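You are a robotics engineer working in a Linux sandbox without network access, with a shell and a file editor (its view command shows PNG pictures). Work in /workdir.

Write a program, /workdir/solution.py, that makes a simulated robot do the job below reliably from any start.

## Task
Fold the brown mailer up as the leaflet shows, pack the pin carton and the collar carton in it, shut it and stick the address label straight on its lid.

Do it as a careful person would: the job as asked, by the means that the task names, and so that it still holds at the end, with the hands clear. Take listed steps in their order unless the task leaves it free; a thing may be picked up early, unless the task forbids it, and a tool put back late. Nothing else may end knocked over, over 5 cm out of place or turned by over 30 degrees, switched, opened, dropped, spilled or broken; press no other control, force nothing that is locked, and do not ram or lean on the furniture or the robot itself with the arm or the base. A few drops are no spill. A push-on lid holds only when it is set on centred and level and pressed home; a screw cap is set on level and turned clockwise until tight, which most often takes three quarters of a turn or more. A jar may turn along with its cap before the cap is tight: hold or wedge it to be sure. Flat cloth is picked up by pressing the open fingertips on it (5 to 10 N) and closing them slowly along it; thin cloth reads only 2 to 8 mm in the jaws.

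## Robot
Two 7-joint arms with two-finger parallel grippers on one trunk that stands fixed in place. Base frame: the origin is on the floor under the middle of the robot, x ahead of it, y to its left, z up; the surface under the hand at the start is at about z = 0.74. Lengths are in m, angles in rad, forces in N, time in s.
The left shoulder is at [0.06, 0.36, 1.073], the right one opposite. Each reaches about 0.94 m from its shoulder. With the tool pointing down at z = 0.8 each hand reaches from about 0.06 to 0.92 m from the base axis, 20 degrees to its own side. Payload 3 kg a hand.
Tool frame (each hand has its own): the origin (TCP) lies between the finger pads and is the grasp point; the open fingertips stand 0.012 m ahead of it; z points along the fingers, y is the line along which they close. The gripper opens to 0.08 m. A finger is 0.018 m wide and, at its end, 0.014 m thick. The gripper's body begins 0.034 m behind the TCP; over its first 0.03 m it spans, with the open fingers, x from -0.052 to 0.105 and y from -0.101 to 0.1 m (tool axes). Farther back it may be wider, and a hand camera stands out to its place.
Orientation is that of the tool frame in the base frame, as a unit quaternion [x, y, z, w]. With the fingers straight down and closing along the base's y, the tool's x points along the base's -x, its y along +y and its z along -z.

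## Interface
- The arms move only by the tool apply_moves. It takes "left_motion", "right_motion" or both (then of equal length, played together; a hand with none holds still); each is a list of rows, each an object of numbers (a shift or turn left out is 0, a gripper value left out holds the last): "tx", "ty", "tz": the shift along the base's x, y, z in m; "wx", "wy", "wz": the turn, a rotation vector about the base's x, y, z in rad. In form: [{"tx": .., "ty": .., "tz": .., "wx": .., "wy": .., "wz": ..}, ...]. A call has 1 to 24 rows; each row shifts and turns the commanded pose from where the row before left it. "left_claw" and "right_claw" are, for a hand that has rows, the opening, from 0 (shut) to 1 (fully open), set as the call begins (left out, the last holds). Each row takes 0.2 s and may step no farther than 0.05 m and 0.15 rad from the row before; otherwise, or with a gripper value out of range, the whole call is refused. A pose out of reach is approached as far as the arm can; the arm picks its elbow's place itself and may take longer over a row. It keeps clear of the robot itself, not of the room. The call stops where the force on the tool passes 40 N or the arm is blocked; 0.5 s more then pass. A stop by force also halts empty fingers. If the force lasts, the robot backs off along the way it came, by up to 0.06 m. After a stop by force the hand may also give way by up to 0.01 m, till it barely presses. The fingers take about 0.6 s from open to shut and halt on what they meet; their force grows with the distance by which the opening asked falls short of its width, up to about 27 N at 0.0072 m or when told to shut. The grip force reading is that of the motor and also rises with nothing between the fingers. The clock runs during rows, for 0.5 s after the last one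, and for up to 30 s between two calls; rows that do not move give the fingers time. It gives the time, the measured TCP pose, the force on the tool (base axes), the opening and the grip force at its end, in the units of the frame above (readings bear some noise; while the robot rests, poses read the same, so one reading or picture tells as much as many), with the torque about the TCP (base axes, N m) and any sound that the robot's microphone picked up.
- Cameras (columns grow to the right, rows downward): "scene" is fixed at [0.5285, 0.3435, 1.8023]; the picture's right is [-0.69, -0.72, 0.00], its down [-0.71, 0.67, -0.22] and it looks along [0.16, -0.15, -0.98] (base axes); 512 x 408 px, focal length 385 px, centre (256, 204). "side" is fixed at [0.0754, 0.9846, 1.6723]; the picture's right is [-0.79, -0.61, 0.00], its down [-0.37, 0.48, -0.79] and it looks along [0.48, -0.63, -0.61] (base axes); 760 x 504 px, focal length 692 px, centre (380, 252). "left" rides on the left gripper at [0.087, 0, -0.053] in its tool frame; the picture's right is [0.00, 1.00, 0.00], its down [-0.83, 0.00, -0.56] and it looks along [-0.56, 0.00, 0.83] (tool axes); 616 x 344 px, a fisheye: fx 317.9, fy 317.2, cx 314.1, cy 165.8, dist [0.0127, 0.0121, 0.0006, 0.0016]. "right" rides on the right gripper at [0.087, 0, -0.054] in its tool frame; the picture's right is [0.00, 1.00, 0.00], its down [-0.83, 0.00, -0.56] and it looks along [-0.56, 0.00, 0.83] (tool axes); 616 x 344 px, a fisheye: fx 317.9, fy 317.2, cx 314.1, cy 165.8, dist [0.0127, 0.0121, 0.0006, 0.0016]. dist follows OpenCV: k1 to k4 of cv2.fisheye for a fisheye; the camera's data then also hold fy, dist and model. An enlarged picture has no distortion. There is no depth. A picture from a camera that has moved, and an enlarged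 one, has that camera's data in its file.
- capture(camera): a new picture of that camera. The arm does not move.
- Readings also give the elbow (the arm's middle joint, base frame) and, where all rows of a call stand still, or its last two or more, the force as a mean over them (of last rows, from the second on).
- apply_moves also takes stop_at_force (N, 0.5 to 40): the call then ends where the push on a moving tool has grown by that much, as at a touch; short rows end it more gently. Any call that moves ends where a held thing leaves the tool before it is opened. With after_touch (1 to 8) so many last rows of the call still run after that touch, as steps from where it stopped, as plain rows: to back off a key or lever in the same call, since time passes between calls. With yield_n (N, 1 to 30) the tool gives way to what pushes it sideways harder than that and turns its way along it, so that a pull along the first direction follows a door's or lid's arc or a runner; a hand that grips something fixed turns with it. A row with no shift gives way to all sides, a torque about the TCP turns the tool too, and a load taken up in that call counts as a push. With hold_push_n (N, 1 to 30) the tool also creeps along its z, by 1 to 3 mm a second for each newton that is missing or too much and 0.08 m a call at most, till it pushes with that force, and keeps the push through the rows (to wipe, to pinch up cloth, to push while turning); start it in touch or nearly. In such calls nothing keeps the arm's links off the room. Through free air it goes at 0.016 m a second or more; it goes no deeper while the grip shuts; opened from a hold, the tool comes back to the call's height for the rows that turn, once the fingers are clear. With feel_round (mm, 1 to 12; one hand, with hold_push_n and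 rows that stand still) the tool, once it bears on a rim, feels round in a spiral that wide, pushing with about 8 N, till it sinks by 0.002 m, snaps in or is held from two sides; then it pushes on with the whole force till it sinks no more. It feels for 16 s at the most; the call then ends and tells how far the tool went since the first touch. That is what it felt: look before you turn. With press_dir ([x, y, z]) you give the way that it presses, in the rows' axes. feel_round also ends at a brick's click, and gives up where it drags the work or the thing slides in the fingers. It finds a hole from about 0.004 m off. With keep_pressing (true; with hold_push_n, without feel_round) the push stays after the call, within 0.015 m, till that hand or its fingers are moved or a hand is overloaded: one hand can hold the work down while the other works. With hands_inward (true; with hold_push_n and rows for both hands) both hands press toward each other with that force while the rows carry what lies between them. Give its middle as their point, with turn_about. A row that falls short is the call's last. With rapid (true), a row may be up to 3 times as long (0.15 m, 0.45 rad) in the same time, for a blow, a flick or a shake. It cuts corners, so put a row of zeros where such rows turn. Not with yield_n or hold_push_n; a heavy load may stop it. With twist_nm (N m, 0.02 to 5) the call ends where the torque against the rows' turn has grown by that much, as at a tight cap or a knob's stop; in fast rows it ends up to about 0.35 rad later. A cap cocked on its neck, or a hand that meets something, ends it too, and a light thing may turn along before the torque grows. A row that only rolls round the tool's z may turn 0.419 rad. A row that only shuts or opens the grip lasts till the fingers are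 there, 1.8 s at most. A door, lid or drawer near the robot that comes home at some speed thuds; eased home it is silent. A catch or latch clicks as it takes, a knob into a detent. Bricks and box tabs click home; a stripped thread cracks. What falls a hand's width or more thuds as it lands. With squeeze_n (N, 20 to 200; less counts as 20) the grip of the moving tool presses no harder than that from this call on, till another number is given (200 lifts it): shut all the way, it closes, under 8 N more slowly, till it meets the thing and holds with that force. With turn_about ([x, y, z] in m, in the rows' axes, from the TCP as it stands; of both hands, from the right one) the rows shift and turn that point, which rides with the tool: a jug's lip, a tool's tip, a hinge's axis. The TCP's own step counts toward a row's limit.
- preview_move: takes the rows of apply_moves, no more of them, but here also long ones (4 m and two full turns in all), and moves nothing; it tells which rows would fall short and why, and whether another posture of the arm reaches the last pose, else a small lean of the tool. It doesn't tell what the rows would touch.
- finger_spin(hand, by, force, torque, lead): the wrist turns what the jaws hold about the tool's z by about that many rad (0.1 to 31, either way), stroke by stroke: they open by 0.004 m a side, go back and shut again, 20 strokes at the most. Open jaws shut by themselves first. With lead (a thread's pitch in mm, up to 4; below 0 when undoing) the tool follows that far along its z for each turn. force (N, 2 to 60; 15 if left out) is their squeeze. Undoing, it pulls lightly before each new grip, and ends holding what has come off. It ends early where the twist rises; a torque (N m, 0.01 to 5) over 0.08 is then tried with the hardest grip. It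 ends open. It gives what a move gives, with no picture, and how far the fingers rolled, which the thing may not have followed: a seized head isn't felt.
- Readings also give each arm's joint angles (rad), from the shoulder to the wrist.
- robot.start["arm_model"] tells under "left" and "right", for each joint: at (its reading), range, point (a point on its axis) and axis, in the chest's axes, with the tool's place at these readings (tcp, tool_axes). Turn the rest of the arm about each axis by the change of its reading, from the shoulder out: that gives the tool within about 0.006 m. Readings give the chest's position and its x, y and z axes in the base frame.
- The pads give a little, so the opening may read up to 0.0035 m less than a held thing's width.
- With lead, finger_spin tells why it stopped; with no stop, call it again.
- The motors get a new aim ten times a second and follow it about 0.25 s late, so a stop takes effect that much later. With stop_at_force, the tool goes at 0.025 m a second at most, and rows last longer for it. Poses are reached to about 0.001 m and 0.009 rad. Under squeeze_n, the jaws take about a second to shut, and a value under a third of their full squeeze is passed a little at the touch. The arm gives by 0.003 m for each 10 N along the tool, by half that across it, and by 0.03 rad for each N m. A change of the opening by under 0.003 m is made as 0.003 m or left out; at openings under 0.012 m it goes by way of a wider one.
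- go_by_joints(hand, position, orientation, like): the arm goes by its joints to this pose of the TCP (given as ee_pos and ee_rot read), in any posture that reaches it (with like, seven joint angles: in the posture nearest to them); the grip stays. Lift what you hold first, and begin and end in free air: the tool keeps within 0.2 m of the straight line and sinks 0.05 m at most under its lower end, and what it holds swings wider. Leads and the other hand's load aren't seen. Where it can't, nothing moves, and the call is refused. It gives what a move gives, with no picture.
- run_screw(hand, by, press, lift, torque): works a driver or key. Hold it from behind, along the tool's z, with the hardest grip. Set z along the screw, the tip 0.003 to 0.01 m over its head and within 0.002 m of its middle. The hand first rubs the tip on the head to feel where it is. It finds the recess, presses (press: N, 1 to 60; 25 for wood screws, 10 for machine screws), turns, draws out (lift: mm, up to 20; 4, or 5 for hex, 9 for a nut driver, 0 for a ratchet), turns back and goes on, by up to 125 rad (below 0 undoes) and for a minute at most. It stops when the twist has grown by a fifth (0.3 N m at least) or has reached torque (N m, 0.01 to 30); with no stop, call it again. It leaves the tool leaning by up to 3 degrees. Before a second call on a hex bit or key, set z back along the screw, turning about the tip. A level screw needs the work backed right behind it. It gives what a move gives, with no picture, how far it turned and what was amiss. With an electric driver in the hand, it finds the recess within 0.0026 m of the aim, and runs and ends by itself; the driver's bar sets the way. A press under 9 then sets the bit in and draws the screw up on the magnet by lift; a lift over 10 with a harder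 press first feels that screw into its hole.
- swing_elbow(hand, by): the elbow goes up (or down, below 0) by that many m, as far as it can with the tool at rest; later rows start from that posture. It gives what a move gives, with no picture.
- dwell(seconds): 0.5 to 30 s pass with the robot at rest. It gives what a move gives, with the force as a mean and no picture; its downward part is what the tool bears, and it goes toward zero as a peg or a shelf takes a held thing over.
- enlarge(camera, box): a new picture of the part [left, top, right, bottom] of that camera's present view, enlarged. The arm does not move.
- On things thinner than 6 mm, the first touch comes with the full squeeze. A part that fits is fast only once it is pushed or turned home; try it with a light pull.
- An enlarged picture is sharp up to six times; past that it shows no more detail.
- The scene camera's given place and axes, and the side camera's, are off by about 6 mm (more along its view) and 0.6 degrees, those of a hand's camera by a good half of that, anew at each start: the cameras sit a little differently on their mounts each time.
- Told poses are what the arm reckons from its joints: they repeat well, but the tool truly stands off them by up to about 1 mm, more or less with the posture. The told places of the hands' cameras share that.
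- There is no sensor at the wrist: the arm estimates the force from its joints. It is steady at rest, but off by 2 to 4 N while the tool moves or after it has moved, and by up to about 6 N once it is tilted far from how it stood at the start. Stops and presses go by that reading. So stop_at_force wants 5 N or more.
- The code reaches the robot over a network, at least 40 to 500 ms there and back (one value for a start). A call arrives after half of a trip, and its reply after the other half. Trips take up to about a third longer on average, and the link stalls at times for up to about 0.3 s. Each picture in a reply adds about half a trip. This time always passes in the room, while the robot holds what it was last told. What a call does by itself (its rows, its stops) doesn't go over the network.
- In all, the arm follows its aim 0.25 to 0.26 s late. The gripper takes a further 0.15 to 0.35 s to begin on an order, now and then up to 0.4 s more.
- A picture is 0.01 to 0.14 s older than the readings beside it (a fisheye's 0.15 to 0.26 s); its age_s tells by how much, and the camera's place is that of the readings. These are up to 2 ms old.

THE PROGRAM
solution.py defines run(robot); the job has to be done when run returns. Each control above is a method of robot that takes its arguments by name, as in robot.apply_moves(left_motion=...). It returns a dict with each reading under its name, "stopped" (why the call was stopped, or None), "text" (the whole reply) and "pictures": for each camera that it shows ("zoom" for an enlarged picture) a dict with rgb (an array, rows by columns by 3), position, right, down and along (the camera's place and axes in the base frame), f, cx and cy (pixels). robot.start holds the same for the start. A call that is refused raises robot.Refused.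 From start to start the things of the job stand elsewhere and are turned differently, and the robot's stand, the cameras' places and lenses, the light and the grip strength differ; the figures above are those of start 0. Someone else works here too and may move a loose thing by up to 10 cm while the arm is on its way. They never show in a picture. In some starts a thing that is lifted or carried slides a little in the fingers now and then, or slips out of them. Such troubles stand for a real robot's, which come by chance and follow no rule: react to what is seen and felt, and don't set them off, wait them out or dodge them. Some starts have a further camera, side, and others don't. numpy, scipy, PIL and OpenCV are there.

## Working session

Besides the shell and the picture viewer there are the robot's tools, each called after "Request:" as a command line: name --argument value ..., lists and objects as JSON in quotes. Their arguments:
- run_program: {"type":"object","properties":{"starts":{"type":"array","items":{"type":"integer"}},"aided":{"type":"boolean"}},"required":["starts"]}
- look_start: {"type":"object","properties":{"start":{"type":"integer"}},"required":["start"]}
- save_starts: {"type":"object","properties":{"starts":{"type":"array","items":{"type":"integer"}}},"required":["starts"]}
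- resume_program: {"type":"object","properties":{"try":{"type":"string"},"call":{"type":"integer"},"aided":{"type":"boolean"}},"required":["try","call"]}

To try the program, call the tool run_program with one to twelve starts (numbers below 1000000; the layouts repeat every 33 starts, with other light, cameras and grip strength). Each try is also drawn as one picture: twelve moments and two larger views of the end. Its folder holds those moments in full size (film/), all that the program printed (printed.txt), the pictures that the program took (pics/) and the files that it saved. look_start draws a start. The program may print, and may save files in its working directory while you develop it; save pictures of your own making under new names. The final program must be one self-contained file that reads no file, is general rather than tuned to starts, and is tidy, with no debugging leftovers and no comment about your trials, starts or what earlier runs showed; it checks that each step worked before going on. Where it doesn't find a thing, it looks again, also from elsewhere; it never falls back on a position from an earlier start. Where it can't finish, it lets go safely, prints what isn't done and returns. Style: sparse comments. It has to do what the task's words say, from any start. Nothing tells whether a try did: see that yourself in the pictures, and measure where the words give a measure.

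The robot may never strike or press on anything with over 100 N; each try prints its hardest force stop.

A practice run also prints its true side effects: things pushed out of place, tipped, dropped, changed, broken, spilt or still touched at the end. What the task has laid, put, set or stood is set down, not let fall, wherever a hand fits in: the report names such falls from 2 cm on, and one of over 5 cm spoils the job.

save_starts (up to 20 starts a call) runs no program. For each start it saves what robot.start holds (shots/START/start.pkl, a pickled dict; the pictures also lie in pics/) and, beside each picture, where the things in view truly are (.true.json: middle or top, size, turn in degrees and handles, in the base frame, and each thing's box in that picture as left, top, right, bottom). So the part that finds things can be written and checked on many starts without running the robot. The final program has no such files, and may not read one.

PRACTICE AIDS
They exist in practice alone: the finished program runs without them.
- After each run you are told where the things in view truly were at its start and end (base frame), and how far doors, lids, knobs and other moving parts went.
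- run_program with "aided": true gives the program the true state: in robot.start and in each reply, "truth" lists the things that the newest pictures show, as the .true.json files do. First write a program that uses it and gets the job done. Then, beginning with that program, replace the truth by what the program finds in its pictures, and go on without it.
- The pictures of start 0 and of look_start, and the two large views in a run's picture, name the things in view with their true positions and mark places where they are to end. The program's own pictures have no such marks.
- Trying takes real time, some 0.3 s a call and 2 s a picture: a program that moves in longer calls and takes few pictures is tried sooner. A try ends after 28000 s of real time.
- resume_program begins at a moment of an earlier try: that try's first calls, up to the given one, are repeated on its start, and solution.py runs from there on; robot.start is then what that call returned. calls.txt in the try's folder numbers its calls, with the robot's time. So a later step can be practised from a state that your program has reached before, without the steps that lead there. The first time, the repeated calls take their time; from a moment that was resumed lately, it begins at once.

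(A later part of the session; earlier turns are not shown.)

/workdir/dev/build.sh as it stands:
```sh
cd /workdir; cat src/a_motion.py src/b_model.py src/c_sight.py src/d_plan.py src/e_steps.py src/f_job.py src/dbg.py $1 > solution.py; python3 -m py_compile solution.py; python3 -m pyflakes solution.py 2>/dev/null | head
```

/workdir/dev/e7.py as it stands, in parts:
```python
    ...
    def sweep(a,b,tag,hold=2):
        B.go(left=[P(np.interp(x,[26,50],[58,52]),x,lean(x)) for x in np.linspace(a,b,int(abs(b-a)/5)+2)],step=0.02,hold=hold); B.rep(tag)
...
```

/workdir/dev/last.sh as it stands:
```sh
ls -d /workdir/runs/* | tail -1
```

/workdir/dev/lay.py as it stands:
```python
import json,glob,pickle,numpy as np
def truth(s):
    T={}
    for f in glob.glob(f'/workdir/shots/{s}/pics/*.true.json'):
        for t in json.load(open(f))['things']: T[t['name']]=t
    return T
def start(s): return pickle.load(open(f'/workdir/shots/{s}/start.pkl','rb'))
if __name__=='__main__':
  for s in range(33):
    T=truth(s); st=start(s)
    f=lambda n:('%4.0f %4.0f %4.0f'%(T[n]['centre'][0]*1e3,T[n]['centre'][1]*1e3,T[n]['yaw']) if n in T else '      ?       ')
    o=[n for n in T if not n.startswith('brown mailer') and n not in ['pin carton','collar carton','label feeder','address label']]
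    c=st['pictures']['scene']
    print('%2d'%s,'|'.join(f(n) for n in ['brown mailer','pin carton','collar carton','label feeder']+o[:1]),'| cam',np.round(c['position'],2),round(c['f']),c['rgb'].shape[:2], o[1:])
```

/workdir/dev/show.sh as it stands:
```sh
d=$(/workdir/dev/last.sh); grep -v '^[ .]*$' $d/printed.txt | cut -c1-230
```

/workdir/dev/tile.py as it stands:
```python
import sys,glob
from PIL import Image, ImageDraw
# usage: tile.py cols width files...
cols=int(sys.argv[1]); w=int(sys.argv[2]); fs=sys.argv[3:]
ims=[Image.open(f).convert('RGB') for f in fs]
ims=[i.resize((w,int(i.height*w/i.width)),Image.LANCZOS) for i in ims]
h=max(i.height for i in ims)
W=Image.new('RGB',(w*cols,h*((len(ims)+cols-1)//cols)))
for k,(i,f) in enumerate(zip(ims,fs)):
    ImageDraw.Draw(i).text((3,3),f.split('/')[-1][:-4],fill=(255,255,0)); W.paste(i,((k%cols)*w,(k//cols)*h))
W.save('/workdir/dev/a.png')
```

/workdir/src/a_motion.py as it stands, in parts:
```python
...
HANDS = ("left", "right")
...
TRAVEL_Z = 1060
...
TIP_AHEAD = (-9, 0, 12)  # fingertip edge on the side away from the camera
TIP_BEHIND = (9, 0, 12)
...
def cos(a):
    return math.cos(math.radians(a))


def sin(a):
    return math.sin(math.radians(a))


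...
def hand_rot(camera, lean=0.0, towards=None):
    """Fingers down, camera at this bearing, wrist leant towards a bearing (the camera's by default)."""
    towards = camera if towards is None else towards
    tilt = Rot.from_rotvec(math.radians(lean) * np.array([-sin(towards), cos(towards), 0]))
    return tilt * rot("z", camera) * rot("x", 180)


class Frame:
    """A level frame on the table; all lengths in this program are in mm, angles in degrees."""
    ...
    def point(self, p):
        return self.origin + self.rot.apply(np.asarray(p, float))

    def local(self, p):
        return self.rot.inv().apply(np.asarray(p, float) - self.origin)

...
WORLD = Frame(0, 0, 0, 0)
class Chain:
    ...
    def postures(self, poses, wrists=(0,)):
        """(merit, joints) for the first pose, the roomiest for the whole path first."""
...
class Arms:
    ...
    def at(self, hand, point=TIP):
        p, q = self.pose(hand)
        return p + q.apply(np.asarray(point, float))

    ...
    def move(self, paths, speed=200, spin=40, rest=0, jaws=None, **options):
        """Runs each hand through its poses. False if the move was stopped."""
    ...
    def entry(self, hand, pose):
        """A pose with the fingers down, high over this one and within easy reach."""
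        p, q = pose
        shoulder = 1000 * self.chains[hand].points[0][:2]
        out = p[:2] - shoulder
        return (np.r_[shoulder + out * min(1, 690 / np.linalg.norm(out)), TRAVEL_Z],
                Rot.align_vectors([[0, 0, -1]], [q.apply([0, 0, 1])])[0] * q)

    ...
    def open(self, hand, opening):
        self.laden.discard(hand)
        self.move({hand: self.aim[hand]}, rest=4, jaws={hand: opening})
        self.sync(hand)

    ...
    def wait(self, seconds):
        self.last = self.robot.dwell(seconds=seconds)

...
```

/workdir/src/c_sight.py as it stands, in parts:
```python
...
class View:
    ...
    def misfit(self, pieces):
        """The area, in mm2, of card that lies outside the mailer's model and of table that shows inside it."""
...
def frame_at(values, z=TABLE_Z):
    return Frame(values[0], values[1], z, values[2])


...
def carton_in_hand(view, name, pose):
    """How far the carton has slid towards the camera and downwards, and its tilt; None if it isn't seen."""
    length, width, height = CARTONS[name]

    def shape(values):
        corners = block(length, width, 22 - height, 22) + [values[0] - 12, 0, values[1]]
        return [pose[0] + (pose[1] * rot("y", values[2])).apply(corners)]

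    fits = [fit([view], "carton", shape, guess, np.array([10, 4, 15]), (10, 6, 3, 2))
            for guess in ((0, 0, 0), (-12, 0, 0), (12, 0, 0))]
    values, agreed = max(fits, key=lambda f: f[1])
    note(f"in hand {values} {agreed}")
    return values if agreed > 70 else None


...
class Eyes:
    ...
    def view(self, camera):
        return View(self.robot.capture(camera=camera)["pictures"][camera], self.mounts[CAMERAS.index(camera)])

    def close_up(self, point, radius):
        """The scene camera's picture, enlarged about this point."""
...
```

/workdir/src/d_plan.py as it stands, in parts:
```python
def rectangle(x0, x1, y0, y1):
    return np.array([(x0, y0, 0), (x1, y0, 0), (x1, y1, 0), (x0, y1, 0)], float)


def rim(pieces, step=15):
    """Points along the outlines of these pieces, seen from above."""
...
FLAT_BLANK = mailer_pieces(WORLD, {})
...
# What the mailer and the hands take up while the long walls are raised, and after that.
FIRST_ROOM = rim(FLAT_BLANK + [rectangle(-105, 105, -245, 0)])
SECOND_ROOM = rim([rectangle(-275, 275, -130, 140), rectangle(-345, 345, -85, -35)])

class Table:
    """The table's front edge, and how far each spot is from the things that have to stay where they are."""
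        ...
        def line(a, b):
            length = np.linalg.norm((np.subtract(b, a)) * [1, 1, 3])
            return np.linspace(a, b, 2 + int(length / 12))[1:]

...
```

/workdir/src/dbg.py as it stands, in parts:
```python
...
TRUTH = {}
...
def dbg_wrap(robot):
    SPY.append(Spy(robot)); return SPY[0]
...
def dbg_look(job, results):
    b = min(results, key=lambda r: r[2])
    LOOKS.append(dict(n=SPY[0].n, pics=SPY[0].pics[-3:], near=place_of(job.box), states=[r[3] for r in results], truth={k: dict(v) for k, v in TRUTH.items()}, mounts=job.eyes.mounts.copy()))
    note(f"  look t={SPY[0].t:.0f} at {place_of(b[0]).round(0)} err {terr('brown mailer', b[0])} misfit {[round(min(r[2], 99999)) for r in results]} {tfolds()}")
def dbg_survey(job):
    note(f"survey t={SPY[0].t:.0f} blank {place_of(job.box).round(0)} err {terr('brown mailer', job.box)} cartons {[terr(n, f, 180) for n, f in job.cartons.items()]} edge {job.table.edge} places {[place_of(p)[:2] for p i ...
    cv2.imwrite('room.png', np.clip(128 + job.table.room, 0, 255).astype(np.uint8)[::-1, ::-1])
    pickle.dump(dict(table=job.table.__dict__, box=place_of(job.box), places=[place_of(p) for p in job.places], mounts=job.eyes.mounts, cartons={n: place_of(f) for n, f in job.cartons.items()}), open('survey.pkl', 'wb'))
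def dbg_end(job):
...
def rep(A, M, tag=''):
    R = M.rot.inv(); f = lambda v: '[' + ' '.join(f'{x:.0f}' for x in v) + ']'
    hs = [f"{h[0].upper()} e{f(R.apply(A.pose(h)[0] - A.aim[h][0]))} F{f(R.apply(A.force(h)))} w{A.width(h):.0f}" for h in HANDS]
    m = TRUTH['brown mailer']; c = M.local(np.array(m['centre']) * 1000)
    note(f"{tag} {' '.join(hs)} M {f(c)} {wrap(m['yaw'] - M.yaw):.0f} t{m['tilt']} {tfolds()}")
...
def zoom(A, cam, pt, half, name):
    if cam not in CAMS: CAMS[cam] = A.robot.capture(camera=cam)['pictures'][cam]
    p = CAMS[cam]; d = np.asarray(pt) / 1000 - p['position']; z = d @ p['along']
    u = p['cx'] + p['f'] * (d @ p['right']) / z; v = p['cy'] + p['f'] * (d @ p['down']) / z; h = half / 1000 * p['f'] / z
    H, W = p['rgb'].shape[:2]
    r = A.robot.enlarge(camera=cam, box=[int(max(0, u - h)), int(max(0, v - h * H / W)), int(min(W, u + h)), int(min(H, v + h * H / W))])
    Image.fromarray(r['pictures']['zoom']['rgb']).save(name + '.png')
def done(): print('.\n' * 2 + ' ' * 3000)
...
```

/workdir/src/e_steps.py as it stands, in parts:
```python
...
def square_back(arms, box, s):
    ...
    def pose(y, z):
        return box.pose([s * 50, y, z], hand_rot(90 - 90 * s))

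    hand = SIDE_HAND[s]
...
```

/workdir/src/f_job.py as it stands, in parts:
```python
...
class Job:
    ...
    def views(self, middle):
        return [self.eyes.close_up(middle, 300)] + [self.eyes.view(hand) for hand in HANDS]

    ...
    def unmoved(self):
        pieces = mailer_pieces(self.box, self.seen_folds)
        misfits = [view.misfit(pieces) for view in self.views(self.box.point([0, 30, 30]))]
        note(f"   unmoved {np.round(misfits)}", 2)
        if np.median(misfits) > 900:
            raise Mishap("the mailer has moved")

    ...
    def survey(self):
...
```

```bash
cd /workdir; cat > dev/x.py <<'EOF'
def run(robot):
    A = Arms(dbg_wrap(robot)); box = Frame(543, 100, 740, -90); s = 1
    def pose(out, y, z=28): return box.pose([s * out, y, z], hand_rot(90 - 90 * s, 40, 90 - 105 * s), TIP_AHEAD)
    A.move({'right': pose(150, 36)}, speed=20, stop_at_force=6); A.wait(0.5); rep(A, box, 'touch')
    print(box.local(A.at('right', TIP_AHEAD)), 'camera', A.at('right', (87, 0, -54)), TRUTH['label feeder'])
    zoom(A, 'side', A.at('right', (87, 0, -54)), 200, 'z0'); zoom(A, 'scene', A.at('right', (87, 0, -54)), 200, 'z1')
    done()
EOF
bash dev/build.sh dev/x.py
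```

```text
(no output)
```

Request:
resume_program --try "045_start8" --call 194 --aided true

```text
start 8: the program crashed; ended at 430 s after 2 calls; force stops 0; side effects: pk label feed is still touched; pk box front is still touched; picture: runs/046_start8/film.png
truly, at the start (base frame, m): brown mailer middle [0.588, 0.051, 0.741], turned -1.0 degrees; pin carton middle [0.532, 0.484, 0.75], turned -138.0 degrees; brown mailer inside top [0.588, 0.055, 0.743], turned -1.0 degrees; collar carton middle [0.434, 0.456, 0.749], turned 104.0 degrees; address label middle [0.576, -0.245, 0.815], turned -90.0 degrees; brown mailer left front ear middle [0.479, -0.029, 0.741], turned to -0.0 degrees (shut 90.0, open 0.0); brown mailer tuck flap middle [0.592, 0.293, 0.741], turned to -0.0 degrees (shut 90.0, open 0.0); brown mailer front wall middle [0.587, -0.031, 0.741], turned to 0.0 degrees (shut 90.0, open 0.0); brown mailer left outer wall middle [0.468, 0.053, 0.741], turned to -0.0 degrees (shut 90.0, open 0.0); brown mailer left wall top middle [0.433, 0.054, 0.741], turned to -0.0 degrees (shut 90.0, open 0.0); brown mailer left lid wing middle [0.49, 0.217, 0.741], turned to 0.0 degrees (shut 90.0, open 0.0); brown mailer lid middle [0.59, 0.216, 0.741], turned to -0.0 degrees (shut 90.0, open 0.0); brown mailer left inner wall middle [0.399, 0.054, 0.741], turned to -0.0 degrees (shut 90.0, open 0.0); brown mailer right front ear middle [0.694, -0.032, 0.741], turned to -0.0 degrees (shut 90.0, open 0.0); brown mailer left back ear middle [0.482, 0.134, 0.741], turned to 0.0 degrees (shut 90.0, open 0.0); label feeder middle [0.621, -0.245, 0.777], turned -90.0 degrees
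truly, at the end (base frame, m): brown mailer middle [0.543, 0.1, 0.742], turned -90.0 degrees; pin carton middle [0.486, 0.575, 0.75], turned 0.0 degrees; brown mailer inside top [0.547, 0.1, 0.743], turned -90.0 degrees; collar carton middle [0.621, 0.574, 0.749], turned 180.0 degrees; address label middle [0.576, -0.245, 0.815], turned -90.0 degrees; brown mailer left front ear middle [0.483, 0.206, 0.772], turned to -19.1 degrees (shut 90.0, open 0.0); brown mailer front wall middle [0.491, 0.1, 0.773], turned to 89.5 degrees (shut 90.0, open 0.0); brown mailer left outer wall middle [0.543, 0.22, 0.742], turned to 0.2 degrees (shut 90.0, open 0.0); brown mailer right lid wing middle [0.614, 0.0, 0.853], turned to 0.1 degrees (shut 90.0, open 0.0); brown mailer right inner wall middle [0.543, -0.089, 0.742], turned to -0.0 degrees (shut 90.0, open 0.0); brown mailer right wall top middle [0.543, -0.055, 0.742], turned to -0.0 degrees (shut 90.0, open 0.0); brown mailer right back ear middle [0.604, -0.007, 0.77], turned to -10.5 degrees (shut 90.0, open 0.0); brown mailer left wall top middle [0.543, 0.255, 0.742], turned to -0.7 degrees (shut 90.0, open 0.0); brown mailer right outer wall middle [0.543, -0.02, 0.742], turned to 0.0 degrees (shut 90.0, open 0.0); brown mailer left back ear middle [0.604, 0.207, 0.77], turned to -10.5 degrees (shut 90.0, open 0.0); brown mailer back wall middle [0.6, 0.1, 0.773], turned to 79.3 degrees (shut 90.0, open 0.0)
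truly, parts that move: brown mailer left front ear turns from 90 (shut) to 0 (open) degrees: -0 at the start, -42.7 to -0 on the way, -19.1 at the end; brown mailer tuck flap turns from 90 (shut) to 0 (open) degrees: -0 at the start, -0 to 38.3 on the way, 17.5 at the end; brown mailer front wall turns from 90 (shut) to 0 (open) degrees: 0 at the start, 0 to 150.8 on the way, 89.5 at the end; brown mailer left outer wall turns from 90 (shut) to 0 (open) degrees: -0 at the start, -2.1 to 0.4 on the way, 0.2 at the end; brown mailer left wall top turns from 90 (shut) to 0 (open) degrees: -0 at the start, -0.7 to 0.9 on the way, -0.7 at the end; brown mailer left lid wing turns from 90 (shut) to 0 (open) degrees: 0 at the start, 0 to 0.1 on the way, 0 at the end; brown mailer lid turns from 90 (shut) to 0 (open) degrees: -0 at the start, -0.1 to 10.2 on the way, 0.8 at the end; brown mailer left inner wall turns from 90 (shut) to 0 (open) degrees: -0 at the start, -0 to 1.5 on the way, 1.2 at the end
[2] touch L e[0 0 -0] F[0 -0 -0] w3 R e[0 -0 0] F[1 -1 2] w80 M [0 0 2] 0 t0 bw=79 fw=90 lbe=-10 lfe=-19 rbe=-10
Traceback (most recent call last):
  File "solution.py", line 1590, in run
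    print(box.local(A.at('right', TIP_AHEAD)), 'camera', A.at('right', (87, 0, -54)), TRUTH['label feeder'])
                                                                                      ~~~~~^^^^^^^^^^^^^^^^
KeyError: 'label feeder'
```

```bash
cd /workdir; bash dev/show.sh; d=$(dev/last.sh); python3 dev/tile.py 2 560 $d/z*.png
```

```text
[2] touch L e[0 0 -0] F[0 -0 -0] w3 R e[0 -0 0] F[1 -1 2] w80 M [0 0 2] 0 t0 bw=79 fw=90 lbe=-10 lfe=-19 rbe=-10
Traceback (most recent call last):
  File "solution.py", line 1590, in run
    print(box.local(A.at('right', TIP_AHEAD)), 'camera', A.at('right', (87, 0, -54)), TRUTH['label feeder'])
                                                                                      ~~~~~^^^^^^^^^^^^^^^^
KeyError: 'label feeder'Traceback (most recent call last):
  File "/workdir/dev/tile.py", line 5, in <module>
    ims=[Image.open(f).convert('RGB') for f in fs]
         ~~~~~~~~~~^^^
    fp = builtins.open(filename, "rb")
FileNotFoundError: [Errno 2] No such file or directory: '/workdir/runs/046_start8/z*.png'
```

View /workdir/dev/a.png

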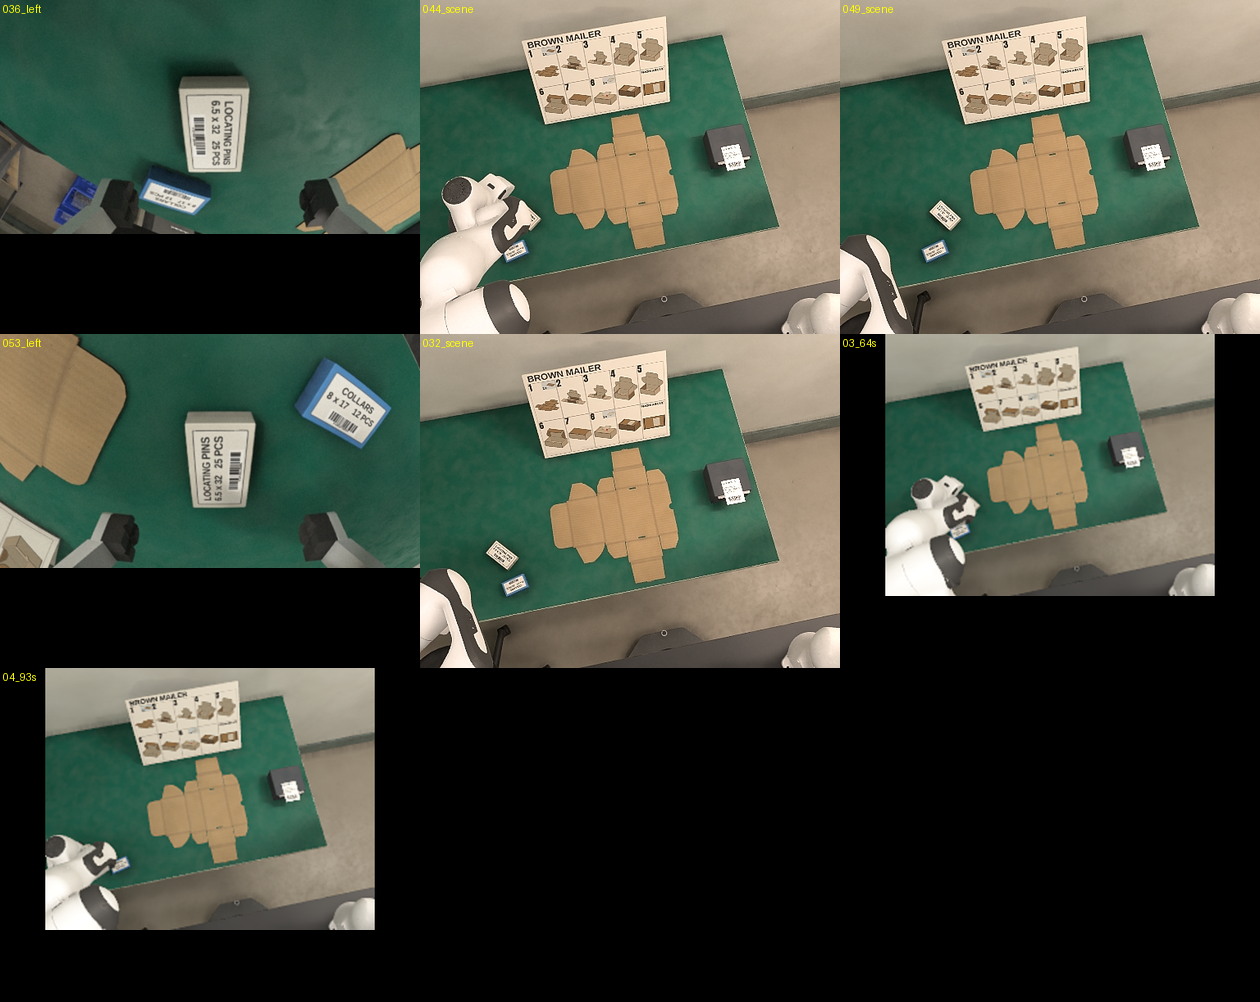

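```bash
cd /workdir; sed -n '1,40p' dev/clear.py | cut -c1-200; cat dev/tile.py
```

```text
import sys
exec(open('/workdir/src/a_motion.py').read()); exec(open('/workdir/src/b_model.py').read())
from scipy.spatial import ConvexHull
def _fill(poly, step=2.5):
    P=np.array(poly,np.float32); out=[]
    for a,b in zip(P,np.roll(P,-1,0)):
        n=int(np.linalg.norm(b-a)/step)+1; out+=[a+(b-a)*t/n for t in range(n)]
    for x in np.arange(P[:,0].min(),P[:,0].max(),step):
        for y in np.arange(P[:,1].min(),P[:,1].max(),step):
            if cv2.pointPolygonTest(P,(float(x),float(y)),False)>0: out.append((x,y))
    return np.c_[np.array(out),np.zeros(len(out))]
FILL={n:_fill(p[3]) for n,p in PANELS.items()}
def slab(*levels):
    return np.array([(x,y,12-b) for b,x0,x1,y0,y1 in levels for x in (x0,x1) for y in (y0,y1)],float)
def parts(w):
    h=w/2; c=[(45*cos(a),45*sin(a),12-b) for a in range(0,360,30) for b in (110,300)]
    return {'f+':slab((0,-9,9,h,h+14),(46,-10,10,h,h+26)),'f-':slab((0,-9,9,-h-14,-h),(46,-10,10,-h-26,-h)),
      'body':slab((46,-20,20,-88,88),(55,-32,32,-100,100),(110,-32,32,-100,100)),'block':slab((58,-52,-30,-18,18),(130,-52,-30,-18,18)),
      'cam':slab((63,72,97,-15,15),(80,70,105,-15,15),(92,80,100,-15,15)),'rod':slab((70,30,87,-6,6),(85,30,87,-6,6)),'wrist':np.array(c)}
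def nm(n): return n if isinstance(n,str) else n[0].replace(' ','_')+'+-'[n[1]<0]
def clearance(pose,w,folds,limit=5):
    p,q=pose; out=[]; L={n:q.inv().apply(folded(n,F,folds)-p) for n,F in FILL.items()}
    for k,V in parts(w).items():
        E=ConvexHull(V).equations
        z=(q.apply(V)+p)[:,2].min()
        if z<limit: out.append((z,k,'table'))
        for n,X in L.items():
            d=(X@E[:,:3].T+E[:,3]).max(1).min()-1.5
            if d<limit: out.append((d,k,nm(n)))
    return ' '.join(f'{k}/{n}:{d:.0f}' for d,k,n in sorted(out))
M0=Frame(0,0,0,0)
import sys,glob
from PIL import Image, ImageDraw
# usage: tile.py cols width files...
cols=int(sys.argv[1]); w=int(sys.argv[2]); fs=sys.argv[3:]
ims=[Image.open(f).convert('RGB') for f in fs]
ims=[i.resize((w,int(i.height*w/i.width)),Image.LANCZOS) for i in ims]
h=max(i.height for i in ims)
W=Image.new('RGB',(w*cols,h*((len(ims)+cols-1)//cols)))
for k,(i,f) in enumerate(zip(ims,fs)):
    ImageDraw.Draw(i).text((3,3),f.split('/')[-1][:-4],fill=(255,255,0)); W.paste(i,((k%cols)*w,(k//cols)*h))
W.save('/workdir/dev/a.png')
```

```bash
cd /workdir; cat > dev/sweep.py <<'EOF'
import sys
for f in ('a_motion','b_model','c_sight','d_plan','e_steps'): exec(open(f'/workdir/src/{f}.py').read())
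def note(*a): pass
def sl(*levels): return np.array([(x,y,12-b) for b,x0,x1,y0,y1 in levels for x in (x0,x1) for y in (y0,y1)],float)
def parts(w):
    h=w/2; c=[(55*cos(a),55*sin(a),12-b) for a in range(0,360,30) for b in (110,150,200,250,300)]
    return {'f+':sl((0,-9,9,h,h+14),(46,-10,10,h,h+26)),'f-':sl((0,-9,9,-h-14,-h),(46,-10,10,-h-26,-h)),
      'body':sl((46,-20,20,-88,88),(55,-32,32,-100,100),(110,-32,32,-100,100)),'block':sl((58,-52,-30,-18,18),(130,-52,-30,-18,18)),
      'cam':sl((63,72,97,-15,15),(80,70,105,-15,15),(92,80,100,-15,15)),'wrist':np.array(c)}
class Mock(Arms):
    def __init__(s): s.aim={h:WORLD.pose([0,0,1100],hand_rot(0)) for h in HANDS}; s.w={h:80 for h in HANDS}; s.log=[]; s.clicks=0; s.laden=set(); s.last={'stopped':None}; s.readies=[]
    def pose(s,h): return s.aim[h]
    def force(s,h): return np.zeros(3)
    def width(s,h): return s.w[h]
    def pinch(s,h): s.w[h]=s.expect; return s.expect
    def wait(s,t): pass
    def touch_down(s,h,d,level): p,q=s.aim[h]; s.aim[h]=(p+[0,0,level-min(s.at(h,e)[2] for e in (TIP_AHEAD,TIP_BEHIND))],q)
    def ready(s,h,poses,level=False): p,q=poses[0]; s.aim[h]=(p,q) if level else (np.r_[p[:2],1060],Rot.align_vectors([[0,0,-1]],[q.apply([0,0,1])])[0]*q); s.readies.append((h,poses,level))
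    def move(s,paths,jaws=None,**o):
        s.w.update(jaws or {})
        for h,path in paths.items():
            for p,q in (path if isinstance(path,list) else [path]):
                p0,q0=s.aim[h]
                for t in np.linspace(0,1,6)[1:]: s.log.append((h,p0+(p-p0)*t,Rot.from_rotvec((q*q0.inv()).as_rotvec()*t)*q0,s.w[h]))
                s.aim[h]=p,q
        return True
B=Frame(0,0,740,0); ok=lambda:None
STEPS={'front':(fold_front,(),4),'back':(fold_back,(),4)}
for s in (1,-1):
    STEPS.update({f'ears{s}':(fold_ears,(s,),4),f'raise{s}':(raise_side,(s,),4),f'roll{s}':(roll_side,(s,s==1),4),f'wing{s}':(fold_wing,(s,),9)})
STEPS.update({'tuck':(fold_tuck,(),4),'lid':(shut_lid,(),4),'stick':(stick_label,((0,0),),4)})
def trace(name,box=B):
    f,a,w=STEPS[name]; m=Mock(); m.expect=w; f(m,box,*a,ok); return m
if __name__=='__main__':
  import matplotlib; 
EOF
sed -i '/^if __name__/,$d' dev/sweep.py; cat >> dev/sweep.py <<'EOF'
if __name__=='__main__':
  im=np.full((900,1600,3),255,np.uint8)
  for name in STEPS:
    m=trace(name); P=np.vstack([q.apply(V)+p-[0,0,740] for h,p,q,w in m.log for V in parts(w).values()])
    low={k:min((q.apply(parts(w)[k])+p)[:,2].min()-740 for h,p,q,w in m.log) for k in ('cam','body')}
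    L=P[P[:,2]<88]; H=P[P[:,2]<260]; C=P[P[:,2]<28]
    f=lambda A:(f'x {A[:,0].min():.0f}..{A[:,0].max():.0f} y {A[:,1].min():.0f}..{A[:,1].max():.0f}' if len(A) else '-')
    print(f'{name:8}','<28:',f(C),' <88:',f(L),' <260:',f(H),{k:round(v) for k,v in low.items()})
    o=400 if name in('front','back') else 1200
    for A,c in ((L,(0,0,255)),):
        for x,y,z in A: cv2.circle(im,(int(o+x),int(450-y)),1,c,-1)
  for o in (400,1200):
    for pc in FLAT_BLANK: cv2.polylines(im,[np.c_[o+pc[:len(pc)//2,0],450-pc[:len(pc)//2,1]].astype(np.int32)],True,(0,100,0))
    for g in range(-400,401,100): cv2.line(im,(o+g,0),(o+g,900),(200,200,200)); cv2.line(im,(o-400,450+g),(o+400,450+g),(200,200,200))
  cv2.imwrite('/workdir/dev/a.png',cv2.resize(im,None,fx=.65,fy=.65,interpolation=cv2.INTER_AREA))
EOF
python3 dev/sweep.py
```

```text
front    <28: x -44..44 y -226..167  <88: x -100..100 y -255..169  <260: x -100..100 y -342..234 {'cam': 11, 'body': 37}
back     <28: x -279..34 y -49..383  <88: x -281..100 y -100..412  <260: x -346..100 y -100..500 {'cam': 9, 'body': 37}
ears1    <28: x 54..290 y -93..90  <88: x -187..314 y -181..128  <260: x -240..402 y -209..130 {'cam': 8, 'body': 28}
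raise1   <28: x 197..331 y -106..-14  <88: x -187..360 y -160..48  <260: x -240..422 y -160..48 {'cam': 23, 'body': 42}
roll1    <28: x 51..119 y -17..1  <88: x -203..185 y -152..48  <260: x -267..340 y -152..168 {'cam': 44, 'body': 50}
wing1    <28: -  <88: x -173..263 y -156..139  <260: x -185..470 y -176..229 {'cam': 51, 'body': 84}
ears-1   <28: x -290..-54 y -93..90  <88: x -314..187 y -181..128  <260: x -402..240 y -209..130 {'cam': 8, 'body': 28}
raise-1  <28: x -331..-197 y -106..-14  <88: x -360..187 y -160..48  <260: x -422..240 y -160..48 {'cam': 23, 'body': 42}
roll-1   <28: x -119..-51 y -17..1  <88: x -185..203 y -152..48  <260: x -340..267 y -152..48 {'cam': 44, 'body': 50}
wing-1   <28: -  <88: x -263..173 y -156..139  <260: x -470..185 y -176..229 {'cam': 51, 'body': 84}
tuck     <28: -  <88: -  <260: x -105..55 y -87..162 {'cam': 182, 'body': 165}
lid      <28: -  <88: x -9..9 y -74..36  <260: x -105..55 y -142..146 {'cam': 121, 'body': 104}
stick    <28: x -15..49 y -118..-103  <88: x -15..79 y -222..139  <260: x -233..272 y -381..171 {'cam': 79, 'body': 19}
```

View /workdir/dev/a.png

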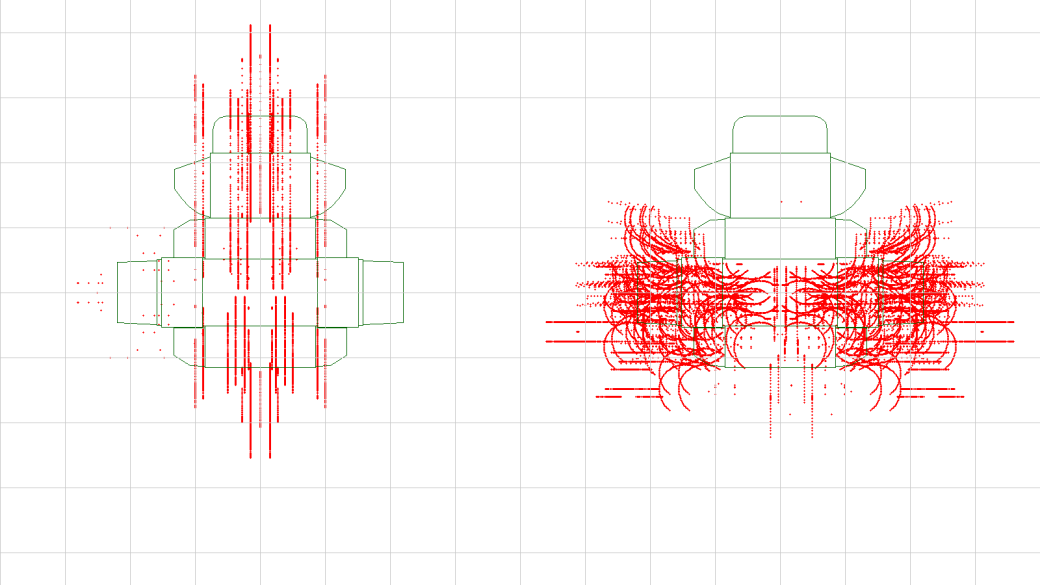

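```bash
cd /workdir; python3 - <<'EOF'
s=open('src/d_plan.py').read()
s=s.replace('rectangle(-105, 105, -245, 0)','rectangle(-105, 105, -255, 0)')
s=s.replace('rim([rectangle(-275, 275, -130, 140), rectangle(-345, 345, -85, -35)])','rim([rectangle(-285, 285, -165, 140), rectangle(-316, 316, -80, 65), rectangle(-360, 360, -78, -42)])')
open('src/d_plan.py','w').write(s)
s=open('src/f_job.py').read()
s=s.replace('''        misfits = [view.misfit(pieces) for view in self.views(self.box.point([0, 30, 30]))]
''','''        views = [self.eyes.close_up(self.box.point([0, 30, 30]), 300)]
        views += [self.eyes.view(hand) for hand in HANDS if self.arms.pose(hand)[0][2] > TRAVEL_Z - 40]
        misfits = [view.misfit(pieces) for view in views]
''').replace('np.median(misfits) > 900','max(misfits) > 600')
open('src/f_job.py','w').write(s)
EOF
cat > dev/reach.py <<'EOF'
import sys; sys.path.insert(0,'/workdir/dev')
exec(open('/workdir/dev/sweep.py').read().split("if __name__")[0])
from lay import start
class R: pass
r=R(); r.start=start(8); A=Arms(r)
def bad(names,box):
    out=[]
    for n in names:
        for i,(h,poses,level) in enumerate(trace(n,box).readies):
            ok_=A.chains[h].postures(poses,(0,-2,2)) if level else A.chains[h].postures(([A.entry(h,poses[0])] if poses[0][0][2]<TRAVEL_Z-20 else [])+poses)
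            if not ok_: out.append(f'{n}.{i}{h[0]}')
    return out
if __name__=='__main__':
    for x in (480,560,640,700):
        for y in (-40,60,160,260): print('A',x,y,bad(['front','back'],Frame(x,y,740,0)),flush=True)
    for yaw in (-90,-78,-102):
      for x in (500,560,620):
        for y in (0,120,220,300): print('B',x,y,yaw,bad(list(STEPS)[2:],Frame(x,y,740,yaw)),flush=True)
EOF
(OMP_NUM_THREADS=1 python3 dev/reach.py > dev/reach.txt 2>&1 &) ; bash dev/build.sh
```

```text
(no output)
```

Request:
run_program --starts '[8]' --aided true

```text
start 8: the program ran to its end; ended at 1205 s after 509 calls; force stops 0; side effects: none; picture: runs/047_start8/film.png
truly, at the start (base frame, m): brown mailer middle [0.588, 0.051, 0.741], turned -1.0 degrees; pin carton middle [0.532, 0.484, 0.75], turned -138.0 degrees; brown mailer inside top [0.588, 0.055, 0.743], turned -1.0 degrees; collar carton middle [0.434, 0.456, 0.749], turned 104.0 degrees; address label middle [0.576, -0.245, 0.815], turned -90.0 degrees; brown mailer left front ear middle [0.479, -0.029, 0.741], turned to -0.0 degrees (shut 90.0, open 0.0); brown mailer tuck flap middle [0.592, 0.293, 0.741], turned to -0.0 degrees (shut 90.0, open 0.0); brown mailer front wall middle [0.587, -0.031, 0.741], turned to 0.0 degrees (shut 90.0, open 0.0); brown mailer left outer wall middle [0.468, 0.053, 0.741], turned to -0.0 degrees (shut 90.0, open 0.0); brown mailer left wall top middle [0.433, 0.054, 0.741], turned to -0.0 degrees (shut 90.0, open 0.0); brown mailer left lid wing middle [0.49, 0.217, 0.741], turned to 0.0 degrees (shut 90.0, open 0.0); brown mailer lid middle [0.59, 0.216, 0.741], turned to -0.0 degrees (shut 90.0, open 0.0); brown mailer left inner wall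 middle [0.399, 0.054, 0.741], turned to -0.0 degrees (shut 90.0, open 0.0); brown mailer right front ear middle [0.694, -0.032, 0.741], turned to -0.0 degrees (shut 90.0, open 0.0); brown mailer left back ear middle [0.482, 0.134, 0.741], turned to 0.0 degrees (shut 90.0, open 0.0); label feeder middle [0.621, -0.245, 0.777], turned -90.0 degrees
truly, at the end (base frame, m): brown mailer middle [0.54, 0.139, 0.741], turned -86.0 degrees; pin carton middle [0.537, 0.161, 0.753], turned 4.0 degrees; brown mailer inside top [0.544, 0.14, 0.743], turned -86.0 degrees; collar carton middle [0.493, 0.367, 0.749], turned -176.0 degrees; address label middle [0.576, -0.245, 0.815], turned -90.0 degrees; brown mailer left lid wing middle [0.586, 0.243, 0.854], turned to -0.1 degrees (shut 90.0, open 0.0); brown mailer left wall top middle [0.535, 0.224, 0.804], turned to 91.1 degrees (shut 90.0, open 0.0); brown mailer left front ear middle [0.506, 0.223, 0.771], turned to 89.4 degrees (shut 90.0, open 0.0); brown mailer left outer wall middle [0.535, 0.228, 0.773], turned to 89.6 degrees (shut 90.0, open 0.0); brown mailer left inner wall middle [0.535, 0.221, 0.774], turned to 88.2 degrees (shut 90.0, open 0.0); brown mailer tuck flap middle [0.585, 0.142, 0.931], turned to 16.9 degrees (shut 90.0, open 0.0); brown mailer left back ear middle [0.564, 0.226, 0.772], turned to 89.4 degrees (shut 90.0, open 0.0); brown mailer lid middle [0.593, 0.143, 0.854], turned to 0.5 degrees (shut 90.0, open 0.0); brown mailer front wall middle [0.489, 0.136, 0.773], turned to 90.4 degrees (shut 90.0, open 0.0); brown mailer back wall middle [0.592, 0.143, 0.773], turned to 89.3 degrees (shut 90.0, open 0.0); brown mailer right wall top middle [0.546, 0.054, 0.804], turned to 90.8 degrees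 (shut 90.0, open 0.0)
truly, parts that move: brown mailer left front ear turns from 90 (shut) to 0 (open) degrees: -0 at the start, -49.9 to 150 on the way, 89.4 at the end; brown mailer tuck flap turns from 90 (shut) to 0 (open) degrees: -0 at the start, -0 to 37.8 on the way, 16.9 at the end; brown mailer front wall turns from 90 (shut) to 0 (open) degrees: 0 at the start, 0 to 152.7 on the way, 90.4 at the end; brown mailer left outer wall turns from 90 (shut) to 0 (open) degrees: -0 at the start, -1.9 to 90.4 on the way, 89.6 at the end; brown mailer left wall top turns from 90 (shut) to 0 (open) degrees: -0 at the start, -0.7 to 97.9 on the way, 91.1 at the end; brown mailer left lid wing turns from 90 (shut) to 0 (open) degrees: 0 at the start, -0.2 to 0.1 on the way, -0.1 at the end; brown mailer lid turns from 90 (shut) to 0 (open) degrees: -0 at the start, -0.1 to 11 on the way, 0.5 at the end; brown mailer left inner wall turns from 90 (shut) to 0 (open) degrees: -0 at the start, -0 to 108.5 on the way, 88.2 at the end
```

```bash
cd /workdir; bash dev/show.sh | grep -v unmoved; bash dev/show.sh | grep unmoved | tr -d ' ' | sed 's/unmoved//' | tr '\n' ' '; cat dev/reach.txt
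```

```text
[25] survey t=38 blank [587.  51.  -1.] err [-1.3 -0.2  0.1] cartons [([-0.3, -3.3,  0.3]), ([-1.2,  0.6, -0.7])] edge 350.0 places [([528.,  80.]), ([545., 140.])] room 21 21
[68]   look t=125 at [587.  51.  -1.] err [-1.2 -0.2  0.1] misfit [38] 
[93]   look t=178 at [529.  78.   0.] err [-0.7  0.1  0.2] misfit [32] 
[116] raise the front wall
[124]   look t=252 at [530.  79.   0.] err [-0.9 -0.3  0.3] misfit [12, 8717] fw=89 lfe=-24 rfe=-24
[151] raise the back wall
[159]   look t=345 at [530.  77.  -0.] err [-0.6 -0.6 -0.4] misfit [0, 45058] bw=85 fw=87 lbe=-11 lfe=-23 rbe=-11 rfe=-23 tf=18
[176]   look t=386 at [543. 139. -90.] err [-1.1 -0.3  0.1] misfit [0] bw=80 fw=89 lbe=-11 lfe=-23 rbe=-11 rfe=-23 tf=18
[208] turn the ears in
[216]   look t=490 at [541. 138. -90.] err [-1.1 -0.7 -0.1] misfit [0, 967] bw=77 fw=89 lbe=-11 lfe=-23 rbe=86 rfe=88 tf=18
[248] turn the ears in
[256]   look t=596 at [539. 139. -90.] err [-1.4 -0.2  0. ] misfit [0, 983] bw=77 fw=89 lbe=87 lfe=88 rbe=86 rfe=88 tf=18
[276] raise a side wall
[284]   look t=673 at [538. 141. -90.] err [-1.4 -0.3  0.2] misfit [0, 7670] bw=77 fw=89 lbe=87 lfe=88 rbe=86 rfe=88 riw=12 row=49 tf=18
[311]   > ['seat_tab'] heard: click
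[313] roll a side wall in
[321]   look t=759 at [539. 141. -88.] err [-1.5  0.1 -0.2] misfit [0, 1315] bw=88 fw=89 lbe=86 lfe=87 rbe=89 rfe=89 riw=89 row=90 rwt=91 tf=17
[341] raise a side wall
[349]   look t=834 at [538. 138. -86.] err [-1.8 -1.2  0.5] misfit [0, 8004] bw=89 fw=90 lbe=87 lfe=88 liw=12 low=48 rbe=89 rfe=89 riw=89 row=90 rwt=91 tf=17
[371]   > ['seat_tab'] heard: click
[373] roll a side wall in
[381]   look t=906 at [538. 139. -86.] err [-1.6  0.1 -0.3] misfit [0, 1313] bw=89 fw=90 lbe=89 lfe=89 liw=88 low=90 lwt=91 rbe=89 rfe=89 riw=89 row=90 rwt=91 tf=17
[400] in hand [-1.5  1.4  1.4] 70
[404] pack the pin carton: the pin carton slid in the fingers
[419] in hand [-2.2  0.8 -2.7] 80
[431]   look t=1017 at [539. 139. -86.] err [-1.4  0.2 -0.3] misfit [0] bw=89 fw=90 lbe=89 lfe=89 liw=88 low=90 lwt=91 rbe=89 rfe=89 riw=89 row=90 rwt=91 tf=17
[443] in hand [-0.9  0.7 -1.5] 70
[447] pack the collar carton: the collar carton slid in the fingers
[462] in hand [-0.5  0.5 -0.6] 65
[466] pack the collar carton: the collar carton slid in the fingers
[481] in hand [-0.8 -0.1 -1.7] 65
[485] pack the collar carton: the collar carton slid in the fingers
[500] in hand [-1.1  0.7 -1.5] 65
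[504] pack the collar carton: the collar carton slid in the fingers
Stopped: couldn't pack the collar carton. Not done: pack the cartons, shut the mailer, stick the label on.
[509] end address label [386.   9.  75.] yaw -4.0 tilt 0
[509] end pin carton [-22.  -1.  13.] yaw 90.0 tilt 0
[509] end collar carton [-231.  -31.    9.] yaw -90.0 tilt 0
[509] bw=89 fw=90 lbe=89 lfe=89 liw=88 low=90 lwt=91 rbe=89 rfe=89 riw=89 row=90 rwt=91 tf=17
[509] end t=1204
[73][38.] [80][38.] [97][38.65.] [101][38.74.] [128][0.35.] [132][0.35.] [164][0.0.] [181][0.0.] [221][0.0.] [261][0.0.] [289][0.0.] [326][0.0.] [354][0.81.] A 480 -40 []
A 480 60 []
A 480 160 []
A 480 260 []
A 560 -40 []
A 560 60 []
A 560 160 []
A 560 260 []
A 640 -40 []
A 640 60 []
A 640 160 []
A 640 260 []
A 700 -40 []
A 700 60 []
A 700 160 []
A 700 260 ['front.1r']
B 500 0 -90 []
B 500 120 -90 []
B 500 220 -90 []
B 500 300 -90 []
B 560 0 -90 []
B 560 120 -90 []
B 560 220 -90 []
B 560 300 -90 ['roll1.1r']
B 620 0 -90 []
B 620 120 -90 []
B 620 220 -90 ['roll1.1r']
B 620 300 -90 ['roll1.1r']
B 500 0 -78 []
B 500 120 -78 []
B 500 220 -78 []
B 500 300 -78 ['roll1.1r']
B 560 0 -78 []
B 560 120 -78 []
B 560 220 -78 []
B 560 300 -78 ['roll1.1r']
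B 620 0 -78 []
B 620 120 -78 []
B 620 220 -78 ['roll1.1r']
B 620 300 -78 ['roll1.1r', 'roll1.2r', 'wing1.1r']
B 500 0 -102 []
B 500 120 -102 []
B 500 220 -102 []
B 500 300 -102 []
B 560 0 -102 []
B 560 120 -102 []
B 560 220 -102 []
B 560 300 -102 ['roll1.1r']
B 620 0 -102 []
B 620 120 -102 []
B 620 220 -102 ['roll1.1r']
B 620 300 -102 ['roll1.1r', 'wing-1.1l']
```

```bash
cd /workdir; sed -i 's/return values if agreed > 70 else None/return values if agreed > 40 else None/' src/c_sight.py
python3 - <<'EOF'
s=open('src/e_steps.py').read()
s=s.replace('''        return box.pose([s * 50, y, z], hand_rot(90 - 90 * s))
''','''        return box.pose([s * 50, y, z], hand_rot(90 - 90 * s, 22))
''')
open('src/e_steps.py','w').write(s)
EOF
cat > dev/mkres.py <<'EOF'
# usage: mkres.py try call 'code'  -> dev/x.py that restores the job state as of the last look before that call
import sys,pickle,numpy as np,base64,zlib
t,call,code=sys.argv[1],int(sys.argv[2]),sys.argv[3]
S=pickle.load(open(f'/workdir/runs/{t}/survey.pkl','rb')); L=[l for l in pickle.load(open(f'/workdir/runs/{t}/looks.pkl','rb')) if l['n']<=call+1]
S['table']['room']=S['table']['room'].astype(np.int16)
if L: S['look']={k:L[-1][k] for k in ('states','near','result') if k in L[-1]}
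blob=base64.b64encode(zlib.compress(pickle.dumps(S))).decode()
open('/workdir/dev/x.py','w').write(f'''
def run(robot):
    import base64, zlib
    S = pickle.loads(zlib.decompress(base64.b64decode("{blob}")))
    job = Job(dbg_wrap(robot)); A = job.arms
    job.eyes.mounts[:] = S['mounts']; job.table = Table.__new__(Table); job.table.__dict__ = S['table']
    job.places = [frame_at(p) for p in S['places']]; job.cartons = {{n: frame_at(p) for n, p in S['cartons'].items()}}; job.box = frame_at(S['box'])
    if 'look' in S:
        r = S['look'].get('result') or (S['look']['near'], S['look']['states'][0], S['look']['states'][0])
        job.box, job.seen_folds, job.folds = frame_at(r[0]), r[1], r[2]
    dbg_survey(job)
    try:
'''+''.join('        '+l+'\n' for l in code.split('\n'))+'''    except (Failed, Mishap) as e: print('FAILED', e)
    dbg_end(job)
''')
EOF
sed -i "s/mounts=job.eyes.mounts.copy()))/mounts=job.eyes.mounts.copy(), result=(place_of(b[0]), b[1], b[3])))/" src/dbg.py
python3 dev/mkres.py 047_start8 431 "job.look(); job.park()
pack_carton(A, 'collar carton', job.find_carton('collar carton'), job.box, 27, job.carton_look('collar carton'), lambda name: carton_in_hand(job.eyes.view('left'), name, A.pose('left')))
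job.look(); job.shut(); job.label()"; bash dev/build.sh dev/x.py
```

```text
(no output)
```

Request:
resume_program --try "047_start8" --call 431 --aided true

```text
start 8: the program ran to its end; ended at 1215 s after 87 calls; force stops 0; side effects: none; picture: runs/048_start8/film.png
truly, at the start (base frame, m): brown mailer middle [0.588, 0.051, 0.741], turned -1.0 degrees; pin carton middle [0.532, 0.484, 0.75], turned -138.0 degrees; brown mailer inside top [0.588, 0.055, 0.743], turned -1.0 degrees; collar carton middle [0.434, 0.456, 0.749], turned 104.0 degrees; address label middle [0.576, -0.245, 0.815], turned -90.0 degrees; brown mailer left front ear middle [0.479, -0.029, 0.741], turned to -0.0 degrees (shut 90.0, open 0.0); brown mailer tuck flap middle [0.592, 0.293, 0.741], turned to -0.0 degrees (shut 90.0, open 0.0); brown mailer front wall middle [0.587, -0.031, 0.741], turned to 0.0 degrees (shut 90.0, open 0.0); brown mailer left outer wall middle [0.468, 0.053, 0.741], turned to -0.0 degrees (shut 90.0, open 0.0); brown mailer left wall top middle [0.433, 0.054, 0.741], turned to -0.0 degrees (shut 90.0, open 0.0); brown mailer left lid wing middle [0.49, 0.217, 0.741], turned to 0.0 degrees (shut 90.0, open 0.0); brown mailer lid middle [0.59, 0.216, 0.741], turned to -0.0 degrees (shut 90.0, open 0.0); brown mailer left inner wall middle [0.399, 0.054, 0.741], turned to -0.0 degrees (shut 90.0, open 0.0); brown mailer right front ear middle [0.694, -0.032, 0.741], turned to -0.0 degrees (shut 90.0, open 0.0); brown mailer left back ear middle [0.482, 0.134, 0.741], turned to 0.0 degrees (shut 90.0, open 0.0); label feeder middle [0.621, -0.245, 0.777], turned -90.0 degrees
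truly, at the end (base frame, m): brown mailer middle [0.539, 0.151, 0.741], turned -88.0 degrees; pin carton middle [0.537, 0.16, 0.753], turned 4.0 degrees; brown mailer inside top [0.543, 0.152, 0.743], turned -88.0 degrees; collar carton middle [0.54, 0.116, 0.762], turned -176.0 degrees; address label middle [0.576, -0.245, 0.815], turned -90.0 degrees; brown mailer left lid wing middle [0.588, 0.253, 0.854], turned to -0.8 degrees (shut 90.0, open 0.0); brown mailer right lid wing middle [0.595, 0.053, 0.854], turned to 0.0 degrees (shut 90.0, open 0.0); brown mailer left wall top middle [0.534, 0.288, 0.786], turned to 53.2 degrees (shut 90.0, open 0.0); brown mailer left inner wall middle [0.535, 0.261, 0.803], turned to 58.3 degrees (shut 90.0, open 0.0); label feeder middle [0.621, -0.245, 0.777], turned -90.0 degrees; brown mailer right wall top middle [0.543, 0.066, 0.804], turned to 93.2 degrees (shut 90.0, open 0.0); brown mailer tuck flap middle [0.582, 0.153, 0.931], turned to 17.1 degrees (shut 90.0, open 0.0); brown mailer left outer wall middle [0.535, 0.264, 0.762], turned to 39.9 degrees (shut 90.0, open 0.0); brown mailer right front ear middle [0.514, 0.065, 0.771], turned to 89.4 degrees (shut 90.0, open 0.0); brown mailer left front ear middle [0.507, 0.236, 0.771], turned to 88.0 degrees (shut 90.0, open 0.0); brown mailer right outer wall middle [0.543, 0.063, 0.773], turned to 89.6 degrees (shut 90.0, open 0.0)
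truly, parts that move: brown mailer left front ear turns from 90 (shut) to 0 (open) degrees: -0 at the start, -49.9 to 151.2 on the way, 88 at the end; brown mailer tuck flap turns from 90 (shut) to 0 (open) degrees: -0 at the start, -0.1 to 37.6 on the way, 17.1 at the end; brown mailer front wall turns from 90 (shut) to 0 (open) degrees: 0 at the start, 0 to 152.7 on the way, 90.1 at the end; brown mailer left outer wall turns from 90 (shut) to 0 (open) degrees: -0 at the start, -2.3 to 90.4 on the way, 39.9 at the end; brown mailer left wall top turns from 90 (shut) to 0 (open) degrees: -0 at the start, -0.9 to 98.2 on the way, 53.2 at the end; brown mailer left lid wing turns from 90 (shut) to 0 (open) degrees: 0 at the start, -1 to 0 on the way, -0.8 at the end; brown mailer lid turns from 90 (shut) to 0 (open) degrees: -0 at the start, -0.1 to 11.5 on the way, 1.5 at the end; brown mailer left inner wall turns from 90 (shut) to 0 (open) degrees: -0 at the start, -0 to 102.5 on the way, 58.3 at the end
```

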